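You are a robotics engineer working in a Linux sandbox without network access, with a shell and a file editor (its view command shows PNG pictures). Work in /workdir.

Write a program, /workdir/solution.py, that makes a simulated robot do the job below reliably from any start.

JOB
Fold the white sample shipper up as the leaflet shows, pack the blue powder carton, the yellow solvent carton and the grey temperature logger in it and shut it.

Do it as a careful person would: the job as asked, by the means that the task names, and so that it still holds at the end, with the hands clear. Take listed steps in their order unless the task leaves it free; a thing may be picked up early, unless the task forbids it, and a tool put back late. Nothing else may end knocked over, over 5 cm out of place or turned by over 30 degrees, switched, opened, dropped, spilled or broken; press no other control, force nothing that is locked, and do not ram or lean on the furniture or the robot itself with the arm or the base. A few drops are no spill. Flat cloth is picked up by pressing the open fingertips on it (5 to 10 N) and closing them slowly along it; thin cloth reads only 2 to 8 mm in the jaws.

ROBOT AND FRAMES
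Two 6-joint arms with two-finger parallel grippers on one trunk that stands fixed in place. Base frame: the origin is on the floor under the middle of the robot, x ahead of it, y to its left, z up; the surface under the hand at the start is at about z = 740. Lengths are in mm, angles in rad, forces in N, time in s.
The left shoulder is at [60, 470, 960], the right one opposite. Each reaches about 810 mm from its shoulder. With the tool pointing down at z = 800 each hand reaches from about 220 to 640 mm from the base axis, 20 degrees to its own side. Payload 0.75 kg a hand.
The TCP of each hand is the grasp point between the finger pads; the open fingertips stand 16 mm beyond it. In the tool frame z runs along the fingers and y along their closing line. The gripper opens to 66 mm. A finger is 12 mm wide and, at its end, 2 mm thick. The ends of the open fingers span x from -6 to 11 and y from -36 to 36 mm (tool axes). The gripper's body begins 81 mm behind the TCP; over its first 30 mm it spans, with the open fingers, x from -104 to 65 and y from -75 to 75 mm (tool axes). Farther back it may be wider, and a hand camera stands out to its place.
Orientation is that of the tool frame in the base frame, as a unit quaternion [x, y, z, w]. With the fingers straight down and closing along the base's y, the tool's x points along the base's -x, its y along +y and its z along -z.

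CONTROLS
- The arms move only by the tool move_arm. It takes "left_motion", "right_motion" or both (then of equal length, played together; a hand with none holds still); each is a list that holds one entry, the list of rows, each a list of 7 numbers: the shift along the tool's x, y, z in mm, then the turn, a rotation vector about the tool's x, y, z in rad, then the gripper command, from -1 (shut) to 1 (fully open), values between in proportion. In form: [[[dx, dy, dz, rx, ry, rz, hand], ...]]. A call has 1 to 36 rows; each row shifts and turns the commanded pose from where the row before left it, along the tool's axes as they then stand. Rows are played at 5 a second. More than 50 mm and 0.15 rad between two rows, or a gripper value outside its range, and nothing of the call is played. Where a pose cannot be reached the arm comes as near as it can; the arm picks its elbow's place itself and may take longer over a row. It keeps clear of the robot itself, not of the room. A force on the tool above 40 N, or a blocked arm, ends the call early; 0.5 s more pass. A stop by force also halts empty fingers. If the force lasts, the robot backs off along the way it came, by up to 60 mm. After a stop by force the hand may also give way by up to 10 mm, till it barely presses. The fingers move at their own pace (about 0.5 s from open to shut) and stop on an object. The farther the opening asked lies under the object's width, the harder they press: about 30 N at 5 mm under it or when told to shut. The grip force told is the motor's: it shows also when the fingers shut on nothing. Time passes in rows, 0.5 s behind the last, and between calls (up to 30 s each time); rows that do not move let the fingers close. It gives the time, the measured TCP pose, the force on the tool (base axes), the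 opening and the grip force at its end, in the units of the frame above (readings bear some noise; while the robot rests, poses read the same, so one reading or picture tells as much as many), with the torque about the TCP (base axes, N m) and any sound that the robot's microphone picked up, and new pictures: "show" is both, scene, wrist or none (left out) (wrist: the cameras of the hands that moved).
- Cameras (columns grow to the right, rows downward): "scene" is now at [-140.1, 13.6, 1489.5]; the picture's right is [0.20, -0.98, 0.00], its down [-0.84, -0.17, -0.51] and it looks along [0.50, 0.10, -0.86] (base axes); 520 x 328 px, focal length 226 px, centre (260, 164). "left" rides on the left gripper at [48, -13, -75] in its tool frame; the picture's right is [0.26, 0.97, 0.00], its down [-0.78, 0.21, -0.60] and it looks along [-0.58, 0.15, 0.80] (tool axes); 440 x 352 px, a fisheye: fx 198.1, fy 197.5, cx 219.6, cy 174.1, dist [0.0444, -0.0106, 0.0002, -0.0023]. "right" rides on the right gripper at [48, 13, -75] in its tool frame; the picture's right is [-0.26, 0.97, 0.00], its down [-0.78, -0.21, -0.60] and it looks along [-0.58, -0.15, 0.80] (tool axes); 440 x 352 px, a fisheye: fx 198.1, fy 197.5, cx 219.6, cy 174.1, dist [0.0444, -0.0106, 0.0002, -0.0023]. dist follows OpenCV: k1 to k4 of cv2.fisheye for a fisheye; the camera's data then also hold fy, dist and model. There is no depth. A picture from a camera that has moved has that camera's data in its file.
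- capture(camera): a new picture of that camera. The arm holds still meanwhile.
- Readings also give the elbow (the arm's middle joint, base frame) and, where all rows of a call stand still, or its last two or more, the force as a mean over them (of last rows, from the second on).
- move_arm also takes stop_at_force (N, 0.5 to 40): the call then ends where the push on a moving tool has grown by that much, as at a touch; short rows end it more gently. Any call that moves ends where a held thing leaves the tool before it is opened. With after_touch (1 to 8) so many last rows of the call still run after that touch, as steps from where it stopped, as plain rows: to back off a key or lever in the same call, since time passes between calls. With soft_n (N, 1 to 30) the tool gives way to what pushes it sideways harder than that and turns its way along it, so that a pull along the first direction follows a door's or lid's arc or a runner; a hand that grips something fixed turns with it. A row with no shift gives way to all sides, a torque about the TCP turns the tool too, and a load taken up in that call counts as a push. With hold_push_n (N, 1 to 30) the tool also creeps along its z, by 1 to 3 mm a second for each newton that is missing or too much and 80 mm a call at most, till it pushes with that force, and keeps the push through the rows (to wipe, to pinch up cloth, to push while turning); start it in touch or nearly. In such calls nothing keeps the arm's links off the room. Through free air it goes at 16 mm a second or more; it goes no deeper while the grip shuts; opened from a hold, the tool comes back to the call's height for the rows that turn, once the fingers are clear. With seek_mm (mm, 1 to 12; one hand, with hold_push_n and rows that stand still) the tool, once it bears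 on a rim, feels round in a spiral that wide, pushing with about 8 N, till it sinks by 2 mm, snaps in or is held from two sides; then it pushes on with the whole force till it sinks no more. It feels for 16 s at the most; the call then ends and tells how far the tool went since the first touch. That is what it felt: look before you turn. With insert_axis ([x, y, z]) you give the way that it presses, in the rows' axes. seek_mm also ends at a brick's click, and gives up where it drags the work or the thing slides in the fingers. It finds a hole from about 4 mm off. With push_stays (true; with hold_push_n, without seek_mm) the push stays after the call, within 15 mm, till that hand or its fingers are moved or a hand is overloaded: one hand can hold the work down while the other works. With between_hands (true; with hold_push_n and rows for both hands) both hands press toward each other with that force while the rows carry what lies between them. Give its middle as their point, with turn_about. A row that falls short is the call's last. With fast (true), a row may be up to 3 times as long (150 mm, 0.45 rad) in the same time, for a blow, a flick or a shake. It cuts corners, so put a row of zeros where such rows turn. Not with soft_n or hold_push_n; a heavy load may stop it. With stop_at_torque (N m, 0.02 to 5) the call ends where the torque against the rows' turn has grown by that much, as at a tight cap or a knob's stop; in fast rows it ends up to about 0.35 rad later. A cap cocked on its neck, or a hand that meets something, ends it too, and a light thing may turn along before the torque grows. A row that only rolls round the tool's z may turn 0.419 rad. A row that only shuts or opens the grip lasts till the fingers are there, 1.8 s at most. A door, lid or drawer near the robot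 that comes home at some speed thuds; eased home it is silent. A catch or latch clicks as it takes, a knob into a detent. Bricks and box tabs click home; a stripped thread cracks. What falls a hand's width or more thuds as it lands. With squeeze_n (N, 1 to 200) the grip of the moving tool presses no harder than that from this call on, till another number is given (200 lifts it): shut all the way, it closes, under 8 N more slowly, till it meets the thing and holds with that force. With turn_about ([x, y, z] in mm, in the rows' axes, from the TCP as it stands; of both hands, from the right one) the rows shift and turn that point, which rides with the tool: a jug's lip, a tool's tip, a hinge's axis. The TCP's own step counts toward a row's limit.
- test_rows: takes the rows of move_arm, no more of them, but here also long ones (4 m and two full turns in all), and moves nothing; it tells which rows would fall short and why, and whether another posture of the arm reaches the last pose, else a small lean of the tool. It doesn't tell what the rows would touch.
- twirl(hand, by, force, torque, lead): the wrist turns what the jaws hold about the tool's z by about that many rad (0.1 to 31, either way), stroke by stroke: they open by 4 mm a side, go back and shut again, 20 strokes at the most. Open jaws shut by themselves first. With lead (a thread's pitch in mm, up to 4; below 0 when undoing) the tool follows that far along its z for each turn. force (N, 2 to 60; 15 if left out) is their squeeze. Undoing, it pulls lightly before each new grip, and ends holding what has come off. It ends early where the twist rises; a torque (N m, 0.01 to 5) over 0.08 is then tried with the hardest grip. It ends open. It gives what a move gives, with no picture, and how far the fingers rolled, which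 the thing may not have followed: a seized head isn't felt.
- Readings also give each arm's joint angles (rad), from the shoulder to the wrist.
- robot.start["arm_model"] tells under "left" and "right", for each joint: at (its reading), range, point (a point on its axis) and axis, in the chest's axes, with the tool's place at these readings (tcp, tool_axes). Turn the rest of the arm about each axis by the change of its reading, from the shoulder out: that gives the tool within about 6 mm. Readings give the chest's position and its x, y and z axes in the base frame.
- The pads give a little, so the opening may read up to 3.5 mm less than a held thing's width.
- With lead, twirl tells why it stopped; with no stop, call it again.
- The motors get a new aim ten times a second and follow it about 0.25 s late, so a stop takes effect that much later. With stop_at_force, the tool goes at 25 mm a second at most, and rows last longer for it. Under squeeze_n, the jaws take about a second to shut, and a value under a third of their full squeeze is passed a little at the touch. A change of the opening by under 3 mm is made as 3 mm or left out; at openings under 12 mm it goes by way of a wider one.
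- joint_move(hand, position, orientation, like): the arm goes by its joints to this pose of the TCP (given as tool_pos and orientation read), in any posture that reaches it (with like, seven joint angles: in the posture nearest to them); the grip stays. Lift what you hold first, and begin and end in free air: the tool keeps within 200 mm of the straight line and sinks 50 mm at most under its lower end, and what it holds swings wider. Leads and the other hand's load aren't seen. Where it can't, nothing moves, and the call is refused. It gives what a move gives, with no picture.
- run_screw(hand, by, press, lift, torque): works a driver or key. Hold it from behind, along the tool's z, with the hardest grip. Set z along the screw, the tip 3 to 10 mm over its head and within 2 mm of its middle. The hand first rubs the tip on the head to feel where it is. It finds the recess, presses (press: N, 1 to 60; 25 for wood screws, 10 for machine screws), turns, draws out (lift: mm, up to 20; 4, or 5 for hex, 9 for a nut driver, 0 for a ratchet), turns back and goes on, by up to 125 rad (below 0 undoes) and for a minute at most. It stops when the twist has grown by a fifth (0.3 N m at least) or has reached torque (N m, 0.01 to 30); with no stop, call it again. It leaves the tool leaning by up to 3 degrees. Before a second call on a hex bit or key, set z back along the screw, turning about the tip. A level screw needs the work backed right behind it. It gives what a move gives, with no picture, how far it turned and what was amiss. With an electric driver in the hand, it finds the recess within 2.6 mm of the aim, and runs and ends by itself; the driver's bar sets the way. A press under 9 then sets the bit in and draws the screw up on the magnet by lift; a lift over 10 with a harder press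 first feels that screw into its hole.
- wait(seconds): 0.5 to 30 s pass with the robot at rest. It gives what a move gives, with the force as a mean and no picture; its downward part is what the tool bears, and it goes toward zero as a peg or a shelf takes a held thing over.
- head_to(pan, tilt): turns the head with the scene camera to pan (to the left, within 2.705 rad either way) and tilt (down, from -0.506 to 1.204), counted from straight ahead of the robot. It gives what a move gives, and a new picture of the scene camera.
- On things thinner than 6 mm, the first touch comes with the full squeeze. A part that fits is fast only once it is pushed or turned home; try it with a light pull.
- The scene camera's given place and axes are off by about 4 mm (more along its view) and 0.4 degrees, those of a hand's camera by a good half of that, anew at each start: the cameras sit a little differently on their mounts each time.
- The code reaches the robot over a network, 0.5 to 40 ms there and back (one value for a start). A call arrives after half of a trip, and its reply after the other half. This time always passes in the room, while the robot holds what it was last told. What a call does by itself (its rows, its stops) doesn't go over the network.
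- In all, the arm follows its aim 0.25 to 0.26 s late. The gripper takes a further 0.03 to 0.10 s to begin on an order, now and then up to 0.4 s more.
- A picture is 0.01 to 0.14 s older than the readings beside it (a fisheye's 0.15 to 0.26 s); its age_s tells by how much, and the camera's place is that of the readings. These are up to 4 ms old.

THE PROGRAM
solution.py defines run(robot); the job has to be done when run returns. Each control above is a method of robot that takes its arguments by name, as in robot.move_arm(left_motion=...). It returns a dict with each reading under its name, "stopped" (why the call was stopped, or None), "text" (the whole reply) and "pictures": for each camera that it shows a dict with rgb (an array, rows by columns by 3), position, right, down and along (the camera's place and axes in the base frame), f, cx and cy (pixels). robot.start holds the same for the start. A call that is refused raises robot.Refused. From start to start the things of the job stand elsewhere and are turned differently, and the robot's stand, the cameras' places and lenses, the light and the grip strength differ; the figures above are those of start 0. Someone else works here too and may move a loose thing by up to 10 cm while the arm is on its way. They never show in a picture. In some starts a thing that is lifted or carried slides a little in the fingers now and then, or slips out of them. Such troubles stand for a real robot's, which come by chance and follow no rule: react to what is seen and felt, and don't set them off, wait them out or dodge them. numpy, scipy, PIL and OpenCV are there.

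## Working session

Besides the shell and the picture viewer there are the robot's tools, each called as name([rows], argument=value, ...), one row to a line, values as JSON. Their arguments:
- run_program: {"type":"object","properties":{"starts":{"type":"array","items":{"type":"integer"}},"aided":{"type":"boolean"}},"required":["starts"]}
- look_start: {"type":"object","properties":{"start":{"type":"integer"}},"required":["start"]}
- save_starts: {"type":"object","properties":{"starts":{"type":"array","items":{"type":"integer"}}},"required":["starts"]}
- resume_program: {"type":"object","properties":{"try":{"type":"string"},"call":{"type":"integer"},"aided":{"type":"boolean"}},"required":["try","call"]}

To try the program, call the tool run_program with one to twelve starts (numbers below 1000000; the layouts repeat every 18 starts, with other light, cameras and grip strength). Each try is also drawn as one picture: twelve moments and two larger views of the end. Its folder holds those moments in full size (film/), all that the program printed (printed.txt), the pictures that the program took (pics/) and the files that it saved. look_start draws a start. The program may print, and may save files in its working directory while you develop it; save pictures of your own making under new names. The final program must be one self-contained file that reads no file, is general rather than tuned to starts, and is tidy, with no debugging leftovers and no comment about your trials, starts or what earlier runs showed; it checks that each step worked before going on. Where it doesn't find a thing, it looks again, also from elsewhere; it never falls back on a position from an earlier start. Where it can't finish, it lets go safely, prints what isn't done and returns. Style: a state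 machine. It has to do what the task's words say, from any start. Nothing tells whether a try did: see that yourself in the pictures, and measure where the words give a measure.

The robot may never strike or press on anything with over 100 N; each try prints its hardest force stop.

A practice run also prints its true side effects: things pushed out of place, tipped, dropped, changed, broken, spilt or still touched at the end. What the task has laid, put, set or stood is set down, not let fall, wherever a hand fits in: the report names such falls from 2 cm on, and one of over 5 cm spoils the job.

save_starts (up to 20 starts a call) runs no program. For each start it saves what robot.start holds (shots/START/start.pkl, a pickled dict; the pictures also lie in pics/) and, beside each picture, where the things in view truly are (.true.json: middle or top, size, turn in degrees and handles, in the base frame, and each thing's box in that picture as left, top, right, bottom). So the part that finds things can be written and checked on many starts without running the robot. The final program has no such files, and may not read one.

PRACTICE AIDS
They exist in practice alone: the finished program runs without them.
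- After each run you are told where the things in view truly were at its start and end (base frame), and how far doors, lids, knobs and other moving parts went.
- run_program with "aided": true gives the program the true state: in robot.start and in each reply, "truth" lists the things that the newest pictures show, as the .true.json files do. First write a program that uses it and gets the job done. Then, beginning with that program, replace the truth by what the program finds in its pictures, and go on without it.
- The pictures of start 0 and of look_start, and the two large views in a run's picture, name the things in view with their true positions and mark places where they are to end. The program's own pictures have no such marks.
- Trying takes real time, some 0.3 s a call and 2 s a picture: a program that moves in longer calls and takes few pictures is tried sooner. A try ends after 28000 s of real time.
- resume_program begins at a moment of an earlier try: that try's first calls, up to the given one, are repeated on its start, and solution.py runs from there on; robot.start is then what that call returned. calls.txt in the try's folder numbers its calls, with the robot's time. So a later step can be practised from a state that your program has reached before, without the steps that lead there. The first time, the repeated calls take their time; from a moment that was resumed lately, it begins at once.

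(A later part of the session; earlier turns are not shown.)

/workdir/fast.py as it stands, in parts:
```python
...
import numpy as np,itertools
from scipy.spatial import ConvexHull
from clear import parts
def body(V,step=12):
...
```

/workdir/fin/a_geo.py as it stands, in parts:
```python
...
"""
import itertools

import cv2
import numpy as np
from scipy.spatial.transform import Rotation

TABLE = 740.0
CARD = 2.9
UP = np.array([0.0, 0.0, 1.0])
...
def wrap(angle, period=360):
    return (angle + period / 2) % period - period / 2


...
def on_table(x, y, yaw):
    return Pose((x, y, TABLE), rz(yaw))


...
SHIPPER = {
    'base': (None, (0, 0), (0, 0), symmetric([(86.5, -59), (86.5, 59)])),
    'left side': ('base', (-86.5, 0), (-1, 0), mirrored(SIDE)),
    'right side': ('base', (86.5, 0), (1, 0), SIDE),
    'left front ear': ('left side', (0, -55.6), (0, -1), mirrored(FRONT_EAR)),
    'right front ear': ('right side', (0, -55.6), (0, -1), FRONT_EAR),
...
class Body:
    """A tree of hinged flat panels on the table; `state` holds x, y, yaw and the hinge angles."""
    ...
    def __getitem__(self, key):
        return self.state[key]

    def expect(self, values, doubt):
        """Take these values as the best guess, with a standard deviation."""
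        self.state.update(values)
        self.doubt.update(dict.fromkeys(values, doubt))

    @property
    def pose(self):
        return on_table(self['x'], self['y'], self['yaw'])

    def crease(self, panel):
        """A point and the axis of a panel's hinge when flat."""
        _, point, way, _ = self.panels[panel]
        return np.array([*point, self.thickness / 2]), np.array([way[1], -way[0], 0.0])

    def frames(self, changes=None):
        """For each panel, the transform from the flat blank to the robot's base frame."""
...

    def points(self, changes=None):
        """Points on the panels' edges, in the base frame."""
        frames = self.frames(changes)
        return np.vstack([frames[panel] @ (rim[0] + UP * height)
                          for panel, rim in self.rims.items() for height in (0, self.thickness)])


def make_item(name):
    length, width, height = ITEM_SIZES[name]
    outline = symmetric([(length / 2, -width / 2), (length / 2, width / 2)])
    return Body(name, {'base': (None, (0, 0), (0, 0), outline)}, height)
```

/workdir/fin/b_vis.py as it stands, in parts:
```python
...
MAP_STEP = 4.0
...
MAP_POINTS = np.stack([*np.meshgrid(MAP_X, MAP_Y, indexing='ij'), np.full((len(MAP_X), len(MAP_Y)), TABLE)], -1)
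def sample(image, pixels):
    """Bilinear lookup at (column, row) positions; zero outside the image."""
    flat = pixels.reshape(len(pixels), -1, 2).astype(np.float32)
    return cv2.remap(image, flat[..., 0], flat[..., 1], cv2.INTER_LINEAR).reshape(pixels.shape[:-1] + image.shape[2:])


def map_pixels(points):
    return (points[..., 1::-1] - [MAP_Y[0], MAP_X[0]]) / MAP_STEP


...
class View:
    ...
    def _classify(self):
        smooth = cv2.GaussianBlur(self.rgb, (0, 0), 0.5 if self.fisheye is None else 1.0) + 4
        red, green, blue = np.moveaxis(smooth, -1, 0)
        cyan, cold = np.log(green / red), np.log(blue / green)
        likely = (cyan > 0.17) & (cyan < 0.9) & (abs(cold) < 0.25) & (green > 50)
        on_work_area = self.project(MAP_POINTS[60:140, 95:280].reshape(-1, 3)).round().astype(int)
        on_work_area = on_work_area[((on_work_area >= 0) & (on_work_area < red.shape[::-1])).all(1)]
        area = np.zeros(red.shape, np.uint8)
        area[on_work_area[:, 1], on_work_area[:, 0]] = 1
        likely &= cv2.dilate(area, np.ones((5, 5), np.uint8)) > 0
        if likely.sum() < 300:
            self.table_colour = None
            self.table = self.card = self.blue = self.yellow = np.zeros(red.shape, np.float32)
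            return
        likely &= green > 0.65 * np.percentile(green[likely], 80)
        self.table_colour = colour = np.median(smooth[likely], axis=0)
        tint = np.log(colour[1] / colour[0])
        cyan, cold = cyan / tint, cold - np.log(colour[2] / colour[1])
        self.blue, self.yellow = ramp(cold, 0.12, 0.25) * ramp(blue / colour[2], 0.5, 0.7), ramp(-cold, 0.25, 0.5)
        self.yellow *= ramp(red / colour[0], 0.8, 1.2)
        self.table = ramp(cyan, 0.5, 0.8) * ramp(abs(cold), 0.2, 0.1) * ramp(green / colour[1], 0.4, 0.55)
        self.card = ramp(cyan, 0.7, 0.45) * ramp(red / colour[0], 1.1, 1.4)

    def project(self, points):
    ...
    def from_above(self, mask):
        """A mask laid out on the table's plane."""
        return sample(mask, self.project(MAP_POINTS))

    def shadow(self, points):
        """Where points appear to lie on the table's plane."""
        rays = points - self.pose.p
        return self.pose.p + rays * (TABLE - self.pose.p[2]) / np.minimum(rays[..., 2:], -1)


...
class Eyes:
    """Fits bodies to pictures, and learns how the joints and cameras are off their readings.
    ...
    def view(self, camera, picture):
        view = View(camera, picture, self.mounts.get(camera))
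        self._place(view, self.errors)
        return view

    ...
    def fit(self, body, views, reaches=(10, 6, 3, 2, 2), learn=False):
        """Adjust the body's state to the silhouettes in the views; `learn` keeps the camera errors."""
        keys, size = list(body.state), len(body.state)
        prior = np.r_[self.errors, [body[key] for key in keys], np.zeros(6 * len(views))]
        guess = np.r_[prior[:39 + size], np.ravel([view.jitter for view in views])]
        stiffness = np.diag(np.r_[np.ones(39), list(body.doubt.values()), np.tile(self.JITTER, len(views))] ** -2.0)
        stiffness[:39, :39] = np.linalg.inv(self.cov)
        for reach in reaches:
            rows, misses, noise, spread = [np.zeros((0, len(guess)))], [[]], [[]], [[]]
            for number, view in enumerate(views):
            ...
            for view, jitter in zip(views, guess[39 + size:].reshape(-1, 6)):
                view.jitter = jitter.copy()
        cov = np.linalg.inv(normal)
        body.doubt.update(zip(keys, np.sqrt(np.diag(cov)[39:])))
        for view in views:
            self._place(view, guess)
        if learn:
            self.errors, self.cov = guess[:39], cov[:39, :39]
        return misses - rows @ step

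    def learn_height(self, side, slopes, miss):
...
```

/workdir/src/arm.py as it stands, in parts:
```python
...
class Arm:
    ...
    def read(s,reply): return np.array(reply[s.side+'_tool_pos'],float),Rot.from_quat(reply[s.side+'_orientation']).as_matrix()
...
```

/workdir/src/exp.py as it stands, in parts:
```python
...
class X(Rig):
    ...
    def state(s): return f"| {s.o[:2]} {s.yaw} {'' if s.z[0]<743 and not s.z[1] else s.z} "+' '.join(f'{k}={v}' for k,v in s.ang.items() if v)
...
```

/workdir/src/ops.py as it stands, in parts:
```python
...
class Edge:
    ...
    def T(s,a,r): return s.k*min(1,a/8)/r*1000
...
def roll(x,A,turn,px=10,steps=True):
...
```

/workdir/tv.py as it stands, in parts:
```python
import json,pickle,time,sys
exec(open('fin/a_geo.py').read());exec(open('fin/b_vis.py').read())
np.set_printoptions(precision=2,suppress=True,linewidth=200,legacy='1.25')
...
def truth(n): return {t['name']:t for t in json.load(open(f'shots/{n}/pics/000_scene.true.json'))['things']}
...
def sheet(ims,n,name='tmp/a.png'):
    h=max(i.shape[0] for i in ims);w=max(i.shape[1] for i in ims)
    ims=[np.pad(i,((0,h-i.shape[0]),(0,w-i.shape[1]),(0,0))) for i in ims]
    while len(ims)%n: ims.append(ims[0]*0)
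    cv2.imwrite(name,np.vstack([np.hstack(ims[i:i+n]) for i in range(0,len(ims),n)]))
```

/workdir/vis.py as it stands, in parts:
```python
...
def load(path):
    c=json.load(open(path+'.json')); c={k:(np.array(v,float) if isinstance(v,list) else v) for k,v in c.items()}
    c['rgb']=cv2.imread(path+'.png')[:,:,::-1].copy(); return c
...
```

```bash
cd /workdir
python3 - <<'E'
s=open('fin/a_geo.py').read()
s=s.replace("from scipy.spatial.transform import Rotation","from scipy.spatial import ConvexHull\nfrom scipy.spatial.transform import Rotation").replace("import itertools\n","import enum\nimport functools\nimport itertools\n")
s=s.replace('''    def points(self, changes=None):
        """Points on the panels' edges, in the base frame."""
        frames = self.frames(changes)
        return np.vstack([frames[panel] @ (rim[0] + UP * height)
                          for panel, rim in self.rims.items() for height in (0, self.thickness)])
''','''    def points(self, changes=None):
        """Points all over the panels, in the base frame."""
        frames, clouds = self.frames(changes), []
        for panel, (mask, corner) in self.stencils.items():
            rim, inside = self.rims[panel][0], np.argwhere(mask[6::12, 6::12])[:, ::-1] * 12 + 6 + corner
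            top = np.vstack([rim, np.c_[inside, np.zeros(len(inside))]]) + UP * self.thickness
            clouds.append(frames[panel] @ np.vstack([rim, top]))
        return np.vstack(clouds)
''')
s=s.replace('''    @property
    def pose(self):
        return on_table''','''    def loosen(self, keys, slack):
        for key in keys:
            self.doubt[key] = np.hypot(self.doubt[key], slack)

    @property
    def pose(self):
        return on_table''')
open('fin/a_geo.py','w').write(s)
s=open('fin/b_vis.py').read()
s=s.replace('''        """Adjust the body's state to the silhouettes in the views; `learn` keeps the camera errors."""''','''        """Adjust the body's state to the edges in the views, and count the edge points that match.

        With `learn`, the errors of joints and cameras found on the way are kept.
        """''')
s=s.replace("        return misses - rows @ step\n","        return int((abs(misses - rows @ step) < noise).sum())\n")
s=s.replace("""            self.table_colour = None
""","").replace("self.table_colour = colour =","colour =")
s+='''
def mask_of(points, margin=0):
    """The convex hull of points as a mask on the map of the table, grown by a margin."""
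    mask = np.zeros(MAP_POINTS.shape[:2], np.uint8)
    hull = cv2.convexHull(map_pixels(points).round().astype(np.int32))
    cv2.fillConvexPoly(mask, hull, 1)
    cv2.polylines(mask, [hull], True, 1, 1 + 2 * round(margin / MAP_STEP))
    return mask > 0


def blobs(mask):
    """The connected parts of a mask, largest first."""
    count, labels, stats, _ = cv2.connectedComponentsWithStats(mask.astype(np.uint8))
    return [labels == k for k in sorted(range(1, count), key=lambda k: -stats[k, 4])[:12]]


def grown(mask, cells):
    return cv2.dilate(mask.astype(np.uint8), np.ones((2 * cells + 1,) * 2, np.uint8)) > 0


class Table:
    """The table top as the scene camera shows it, and the foot of what stands at its back."""

    def __init__(self, view, blank):
        teal = view.from_above(view.table) > 0.7
        top = blobs(grown(~grown(~teal, 2), 2))[0]
        self.edge = cv2.convexHull(MAP_POINTS[top][:, :2].astype(np.float32))
        self.front = MAP_POINTS[top & (abs(MAP_POINTS[..., 1] - 50) < 150)][:, 0].min()
        covered = mask_of(view.shadow(blank.points()), 8)
        white = (view.from_above(view.card) > 0.5) & ~covered & (MAP_POINTS[..., 0] > 480)
        standing = sum((blob for blob in blobs(white) if blob.sum() > 500), np.zeros_like(white)) > 0
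        self.foot = MAP_POINTS[standing & grown(top | covered, 2)][::3]
        self.wall = (self.foot[:, None] + np.outer(np.arange(0, 300, 30), [0.15, 0, 1])).reshape(-1, 3)

    def margin(self, point):
        """How far inside the table's visible edge a point lies."""
        return cv2.pointPolygonTest(self.edge, (float(point[0]), float(point[1])), True)

    def room(self, points):
        """How far points lie in front of the things at the back."""
        abreast = abs(self.foot[:, 1] - points[:, 1:2]) < 15
        return np.where(abreast, self.foot[:, 0] - points[:, :1], np.inf).min(initial=np.inf)


def item_colour(view, name):
    return {'blue carton': view.blue, 'yellow carton': view.yellow}.get(name, view.card)


def match_item(view, item, reach):
    """Set the item to its best place within reach of its present one; give the share of it that shows."""
    step, half = 1.5, 70 + reach
    line = np.arange(-half, half + 0.1, step)
    middle = view.shadow(item.pose @ (UP * item.thickness))
    pixels = view.project(middle + np.stack([*np.meshgrid(line, line), np.zeros((len(line),) * 2)], -1))
    own = item_colour(view, item.name)
    others = sum(colour for colour in (view.blue, view.yellow) if colour is not own)
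    evidence = sample(np.maximum(own, 0.8 * view.card * (1 - others)) - view.table - others, pixels)
    outline = np.array([(x, y, 0) for x, y in item.panels['base'][3]])
    results = []
    for yaw in np.arange(0, 180, 3):
        top, bottom = (view.shadow(on_table(item['x'], item['y'], yaw) @ (outline + UP * z)) for z in (item.thickness, 0))
        template = np.zeros((len(line) - 2 * int(reach / step),) * 2, np.float32)
        for corners, weight in ((np.vstack([top, bottom]), 0.3), (top, 1.0)):
            spots = ((corners - middle)[:, :2] / step + (len(template) - 1) / 2) * 8
            cv2.fillConvexPoly(template, cv2.convexHull(spots.astype(np.int32)), weight, shift=3)
        scores = cv2.GaussianBlur(cv2.matchTemplate(evidence, template, cv2.TM_CCORR), (0, 0), 1)
        _, score, _, place = cv2.minMaxLoc(scores)
        results.append((score, *((np.array(place) - (len(scores) - 1) / 2) * step), yaw, score / template.sum()))
    results = np.array(results)
    results[:, 0] += np.roll(results[:, 0], 1) + np.roll(results[:, 0], -1)
    _, dx, dy, yaw, share = results[results[:, 0].argmax()]
    scale = 1 - item.thickness / (view.pose.p[2] - TABLE)
    item.state.update(x=item['x'] + dx * scale, y=item['y'] + dy * scale, yaw=yaw)
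    return share


def find_item(view, item, table, others):
    """Look for an item anywhere on the table, outside the other bodies; tell whether it was found."""
    mask = view.from_above(item_colour(view, item.name)) > 0.5
    if item.name == 'logger':
        mask &= ~grown(view.from_above(np.maximum(view.blue, view.yellow)) > 0.5, 4)
        for body in others:
            mask &= ~mask_of(view.shadow(body.points()), 6)
    teal = view.from_above(view.table)
    best = (0.4, None)
    for blob in blobs(grown(mask, 1)):
        middle = MAP_POINTS[blob].mean(0)
        surround = teal[grown(blob, 4) & ~grown(blob, 2)].mean()
        if 40 < blob.sum() < 600 and table.margin(middle) > -70 and surround > 0.2:
            middle += (view.pose.p - middle) * item.thickness / (view.pose.p[2] - TABLE)
            item.state.update(x=middle[0], y=middle[1])
            best = max(best, (match_item(view, item, 24), dict(item.state)), key=lambda entry: entry[0])
    item.state.update(best[1] or {})
    return best[1] is not None

'''
open('fin/b_vis.py','w').write(s)
E
cat > t6.py <<'E'
exec(open('tv.py').read())
NAMES={'logger':'grey temperature logger','blue carton':'blue powder carton','yellow carton':'yellow solvent carton'}
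ims=[]
for n in range(18):
    st=pickle.load(open(f'shots/{n}/start.pkl','rb'));E=Eyes(st);v=E.view('scene',st['pictures']['scene']);T=truth(n);t=T['white sample shipper']
    b=Body('shipper',SHIPPER,CARD);b.expect(dict(x=t['centre'][0],y=t['centre'][1],yaw=t['yaw']),20);E.fit(b,[v]);tb=Table(v,b);t0=time.time()
    off=np.array([b['x'],b['y']])-t['centre'][:2];out=[];its=[]
    for k,nm in NAMES.items():
        it=make_item(k);ok=find_item(v,it,tb,[b]);its.append(it);sh=match_item(v,it,6) if ok else 0
        out.append(f"{ok} {sh:.2f} {np.array([*(np.array([it['x'],it['y']])-T[nm]['centre'][:2]-off),wrap(it['yaw']-T[nm]['yaw'],180)]).round()}")
    ys=[y for y in range(-150,-600,-4) if tb.margin((420,y))>0]
    print(n,'front',tb.front,'right',ys[-1],'back',[round(tb.room(np.array([[0,y,0.]])),0) for y in(-100,0,50,100,200,300)],*out,'%.1f'%(time.time()-t0))
    im=v.from_above(v.rgb).astype(np.uint8).copy()
    cv2.polylines(im,[map_pixels(tb.edge[:,0]).astype(np.int32)],True,(255,0,0))
    for p in map_pixels(tb.foot).astype(int): im[p[1],p[0]]=(255,0,255)
    ims.append(im[::-1,::-1,::-1])
sheet(ims,4)
E
python3 t6.py
```

```text
0 front 232.0 right -334 back [inf, inf, inf, inf, 644.0, 640.0] True 0.53 [-2.  0. -6.] True 0.75 [-1.  2.  2.] True 0.78 [ 0. -1. -5.] 0.3
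1 front 228.0 right -278 back [inf, inf, inf, inf, 616.0, 596.0] True 0.58 [-3.  2. -1.] True 0.70 [-0.  2.  0.] True 0.75 [0. 2. 3.] 0.3
2 front 228.0 right -442 back [inf, inf, 660.0, inf, inf, 652.0] True 0.77 [362. 301.  42.] True 0.64 [-3.  2.  0.] True 0.77 [-1.  3.  3.] 0.3Traceback (most recent call last):
  File "/workdir/t6.py", line 6, in <module>
    b=Body('shipper',SHIPPER,CARD);b.expect(dict(x=t['centre'][0],y=t['centre'][1],yaw=t['yaw']),20);E.fit(b,[v]);tb=Table(v,b);t0=time.time()
                                                                                                                     ~~~~~^^^^^
  File "<string>", line 327, in __init__
    return umr_minimum(a, axis, None, out, keepdims, initial, where)
ValueError: zero-size array to reduction operation minimum which has no identity
```

View /workdir/tmp/a.png

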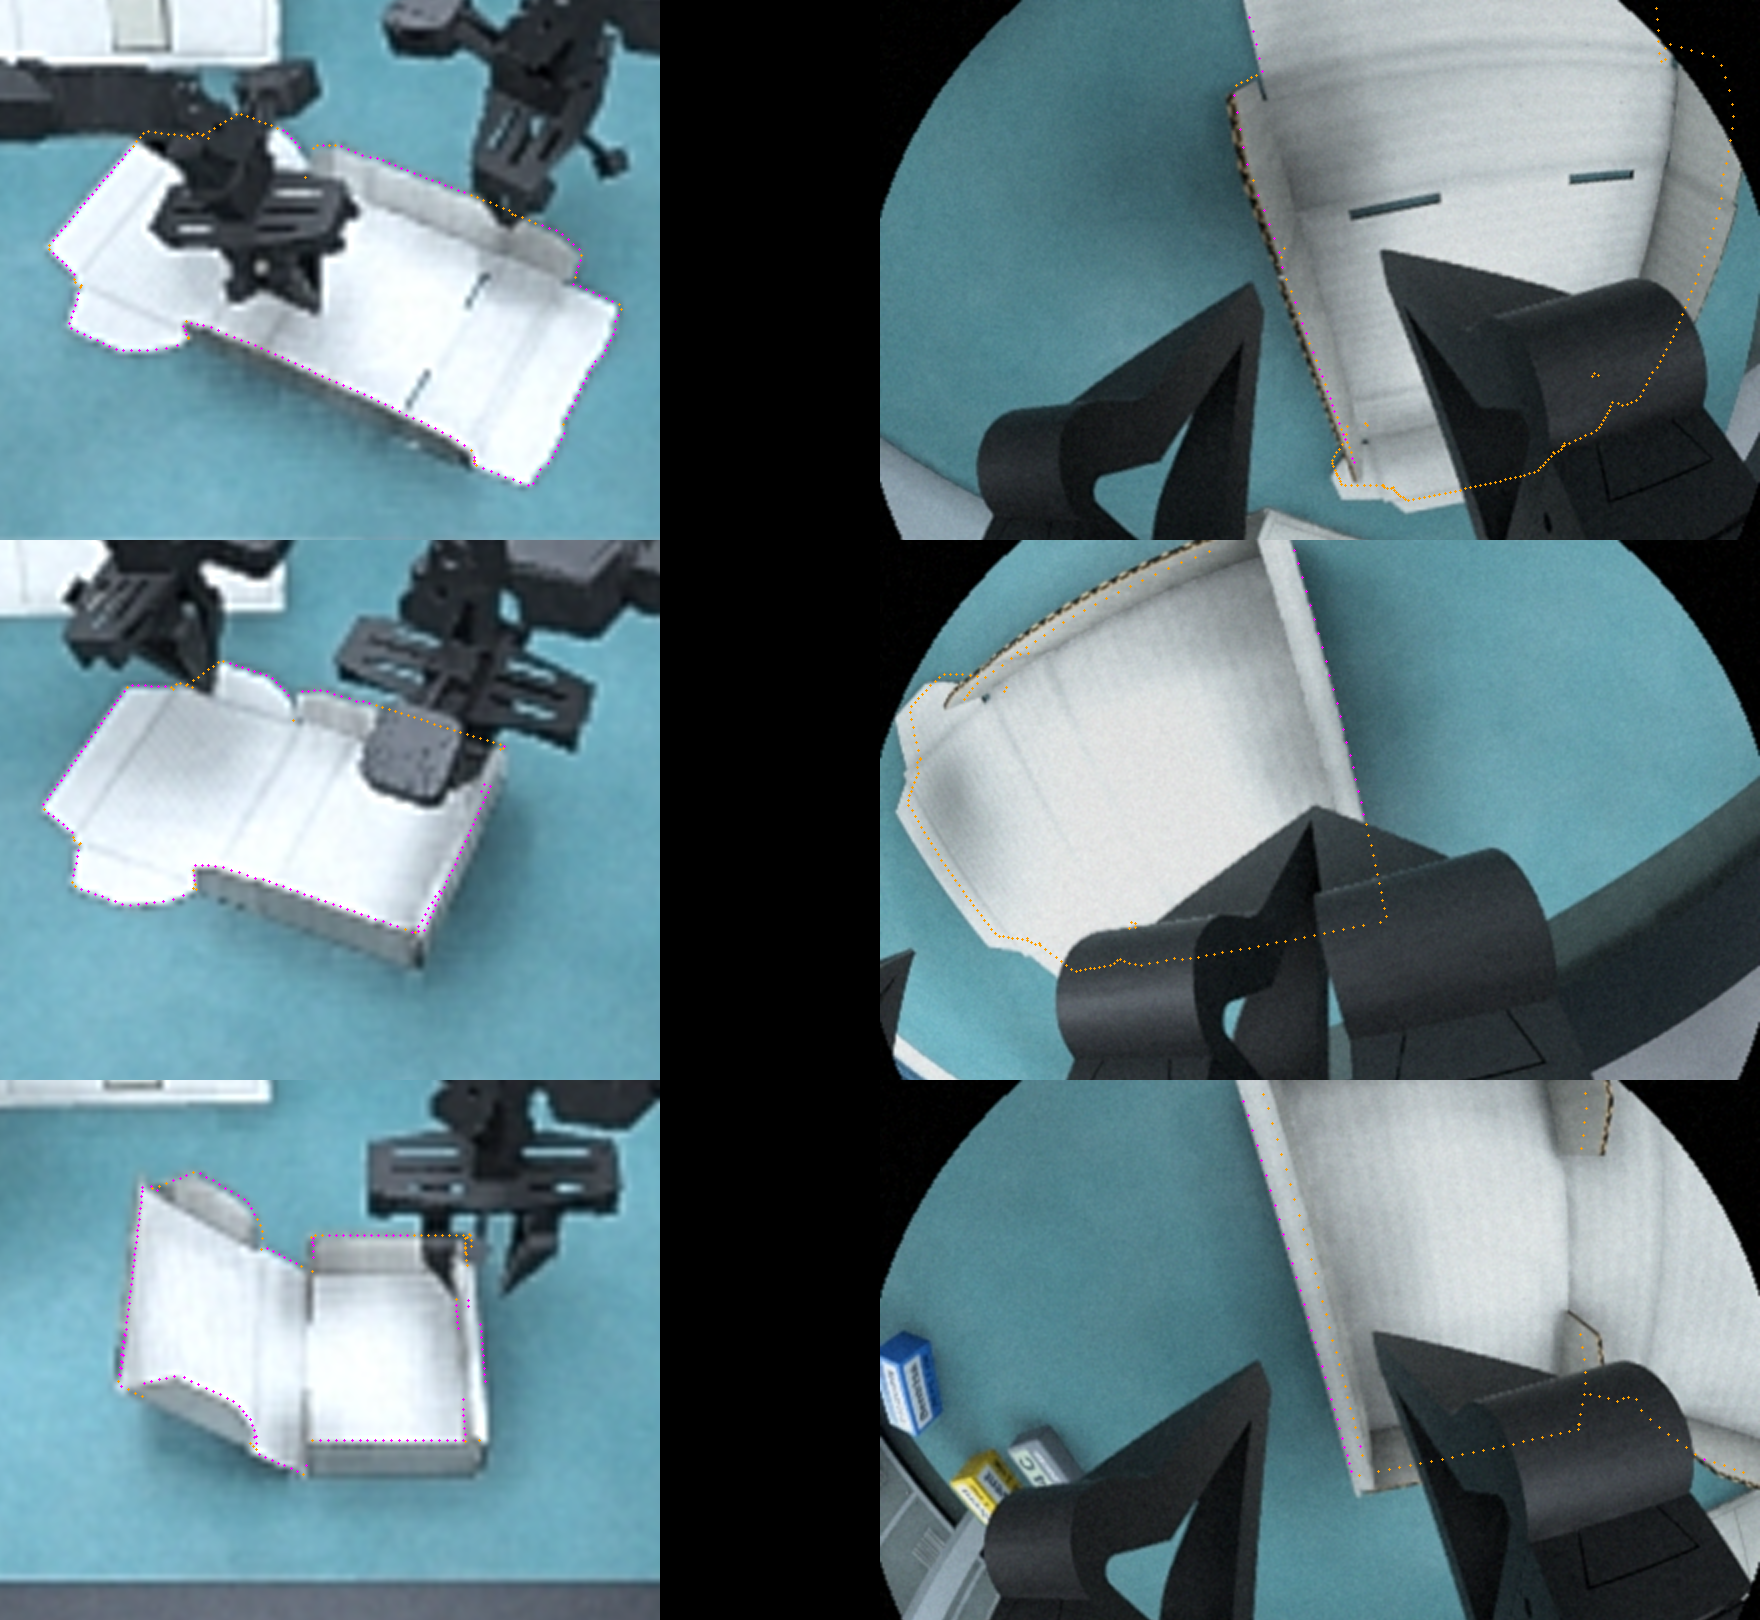

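```bash
cd /workdir && ls -la . fin src
```

```text
.:
total 236
drwxr-xr-x  9 agent agent  4096 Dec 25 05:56 .
drwxr-xr-x 22 root  root   4096 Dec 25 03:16 ..
-rw-r--r--  1 agent agent  1581 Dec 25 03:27 calfit.py
-rw-r--r--  1 agent agent  1283 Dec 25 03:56 clear.py
-rw-r--r--  1 agent agent  3317 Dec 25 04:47 dry.py
-rw-r--r--  1 agent agent  1204 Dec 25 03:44 e1.py
-rw-r--r--  1 agent agent   193 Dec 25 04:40 e10.py
-rw-r--r--  1 agent agent    80 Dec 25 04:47 e11.py
-rw-r--r--  1 agent agent   605 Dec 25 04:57 e12.py
-rw-r--r--  1 agent agent   807 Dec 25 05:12 e13.py
-rw-r--r--  1 agent agent    81 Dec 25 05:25 e14.py
-rw-r--r--  1 agent agent   936 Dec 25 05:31 e15.py
-rw-r--r--  1 agent agent   167 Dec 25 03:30 e1b.py
-rw-r--r--  1 agent agent   684 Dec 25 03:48 e2.py
-rw-r--r--  1 agent agent   387 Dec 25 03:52 e3.py
-rw-r--r--  1 agent agent  1842 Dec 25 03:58 e4.py
-rw-r--r--  1 agent agent   638 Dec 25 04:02 e5.py
-rw-r--r--  1 agent agent  1042 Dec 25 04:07 e6.py
-rw-r--r--  1 agent agent   287 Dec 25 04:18 e7.py
-rw-r--r--  1 agent agent   889 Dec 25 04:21 e8.py
-rw-r--r--  1 agent agent  1121 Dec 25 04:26 e9.py
-rw-r--r--  1 agent agent  1463 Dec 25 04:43 fast.py
drwxr-xr-x  2 agent agent  4096 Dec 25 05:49 fin
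-rw-r--r--  1 agent agent  4271 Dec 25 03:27 flatfit.py
-rw-r--r--  1 agent agent  1579 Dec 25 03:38 fric.py
-rw-r--r--  1 agent agent  1196 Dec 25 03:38 fric2.py
-rw-r--r--  1 agent agent  1069 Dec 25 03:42 fric3.py
-rw-r--r--  1 agent agent   941 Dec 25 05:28 lay.py
-rwxr-xr-x  1 agent agent   107 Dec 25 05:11 m.sh
-rwxr-xr-x  1 agent agent    44 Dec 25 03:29 mk.sh
-rw-r--r--  1 agent agent   565 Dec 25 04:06 mont.py
-rw-r--r--  1 agent agent   683 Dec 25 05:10 p1.py
-rw-r--r--  1 agent agent   927 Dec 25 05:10 p2.py
drwxr-xr-x  2 agent agent  4096 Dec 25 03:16 pics
-rw-r--r--  1 agent agent  2811 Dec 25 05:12 plan.py
-rw-r--r--  1 agent agent  2672 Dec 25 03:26 refine.py
drwxr-xr-x 40 agent agent  4096 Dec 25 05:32 runs
drwxr-xr-x 20 agent agent  4096 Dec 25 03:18 shots
-rw-r--r--  1 agent agent 23596 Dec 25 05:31 solution.py
drwxr-xr-x  2 agent agent  4096 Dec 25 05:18 src
drwxr-xr-x  3 agent agent  4096 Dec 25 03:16 start0
-rw-r--r--  1 agent agent   933 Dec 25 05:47 t1.py
-rw-r--r--  1 agent agent   507 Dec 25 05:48 t2.py
-rw-r--r--  1 agent agent  1511 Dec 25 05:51 t3.py
-rw-r--r--  1 agent agent  2381 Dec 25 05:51 t4.py
-rw-r--r--  1 agent agent   564 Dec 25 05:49 t5.py
-rw-r--r--  1 agent agent  1273 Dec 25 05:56 t6.py
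drwxr-xr-x  2 agent agent  4096 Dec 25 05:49 tmp
-rw-r--r--  1 agent agent  1221 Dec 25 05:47 tv.py
-rw-r--r--  1 agent agent  1411 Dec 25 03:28 vis.py

fin:
total 44
drwxr-xr-x 2 agent agent  4096 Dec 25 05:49 .
drwxr-xr-x 9 agent agent  4096 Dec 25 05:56 ..
-rw-r--r-- 1 agent agent 10365 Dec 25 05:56 a_geo.py
-rw-r--r-- 1 agent agent 21265 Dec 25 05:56 b_vis.py

src:
total 44
drwxr-xr-x 2 agent agent 4096 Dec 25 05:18 .
drwxr-xr-x 9 agent agent 4096 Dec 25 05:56 ..
-rw-r--r-- 1 agent agent 4829 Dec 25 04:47 arm.py
-rw-r--r-- 1 agent agent 1618 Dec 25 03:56 box.py
-rw-r--r-- 1 agent agent 3423 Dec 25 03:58 exp.py
-rw-r--r-- 1 agent agent 1477 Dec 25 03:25 kin.py
-rw-r--r-- 1 agent agent 6510 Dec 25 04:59 ops.py
-rw-r--r-- 1 agent agent 4803 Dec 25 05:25 ops2.py
```

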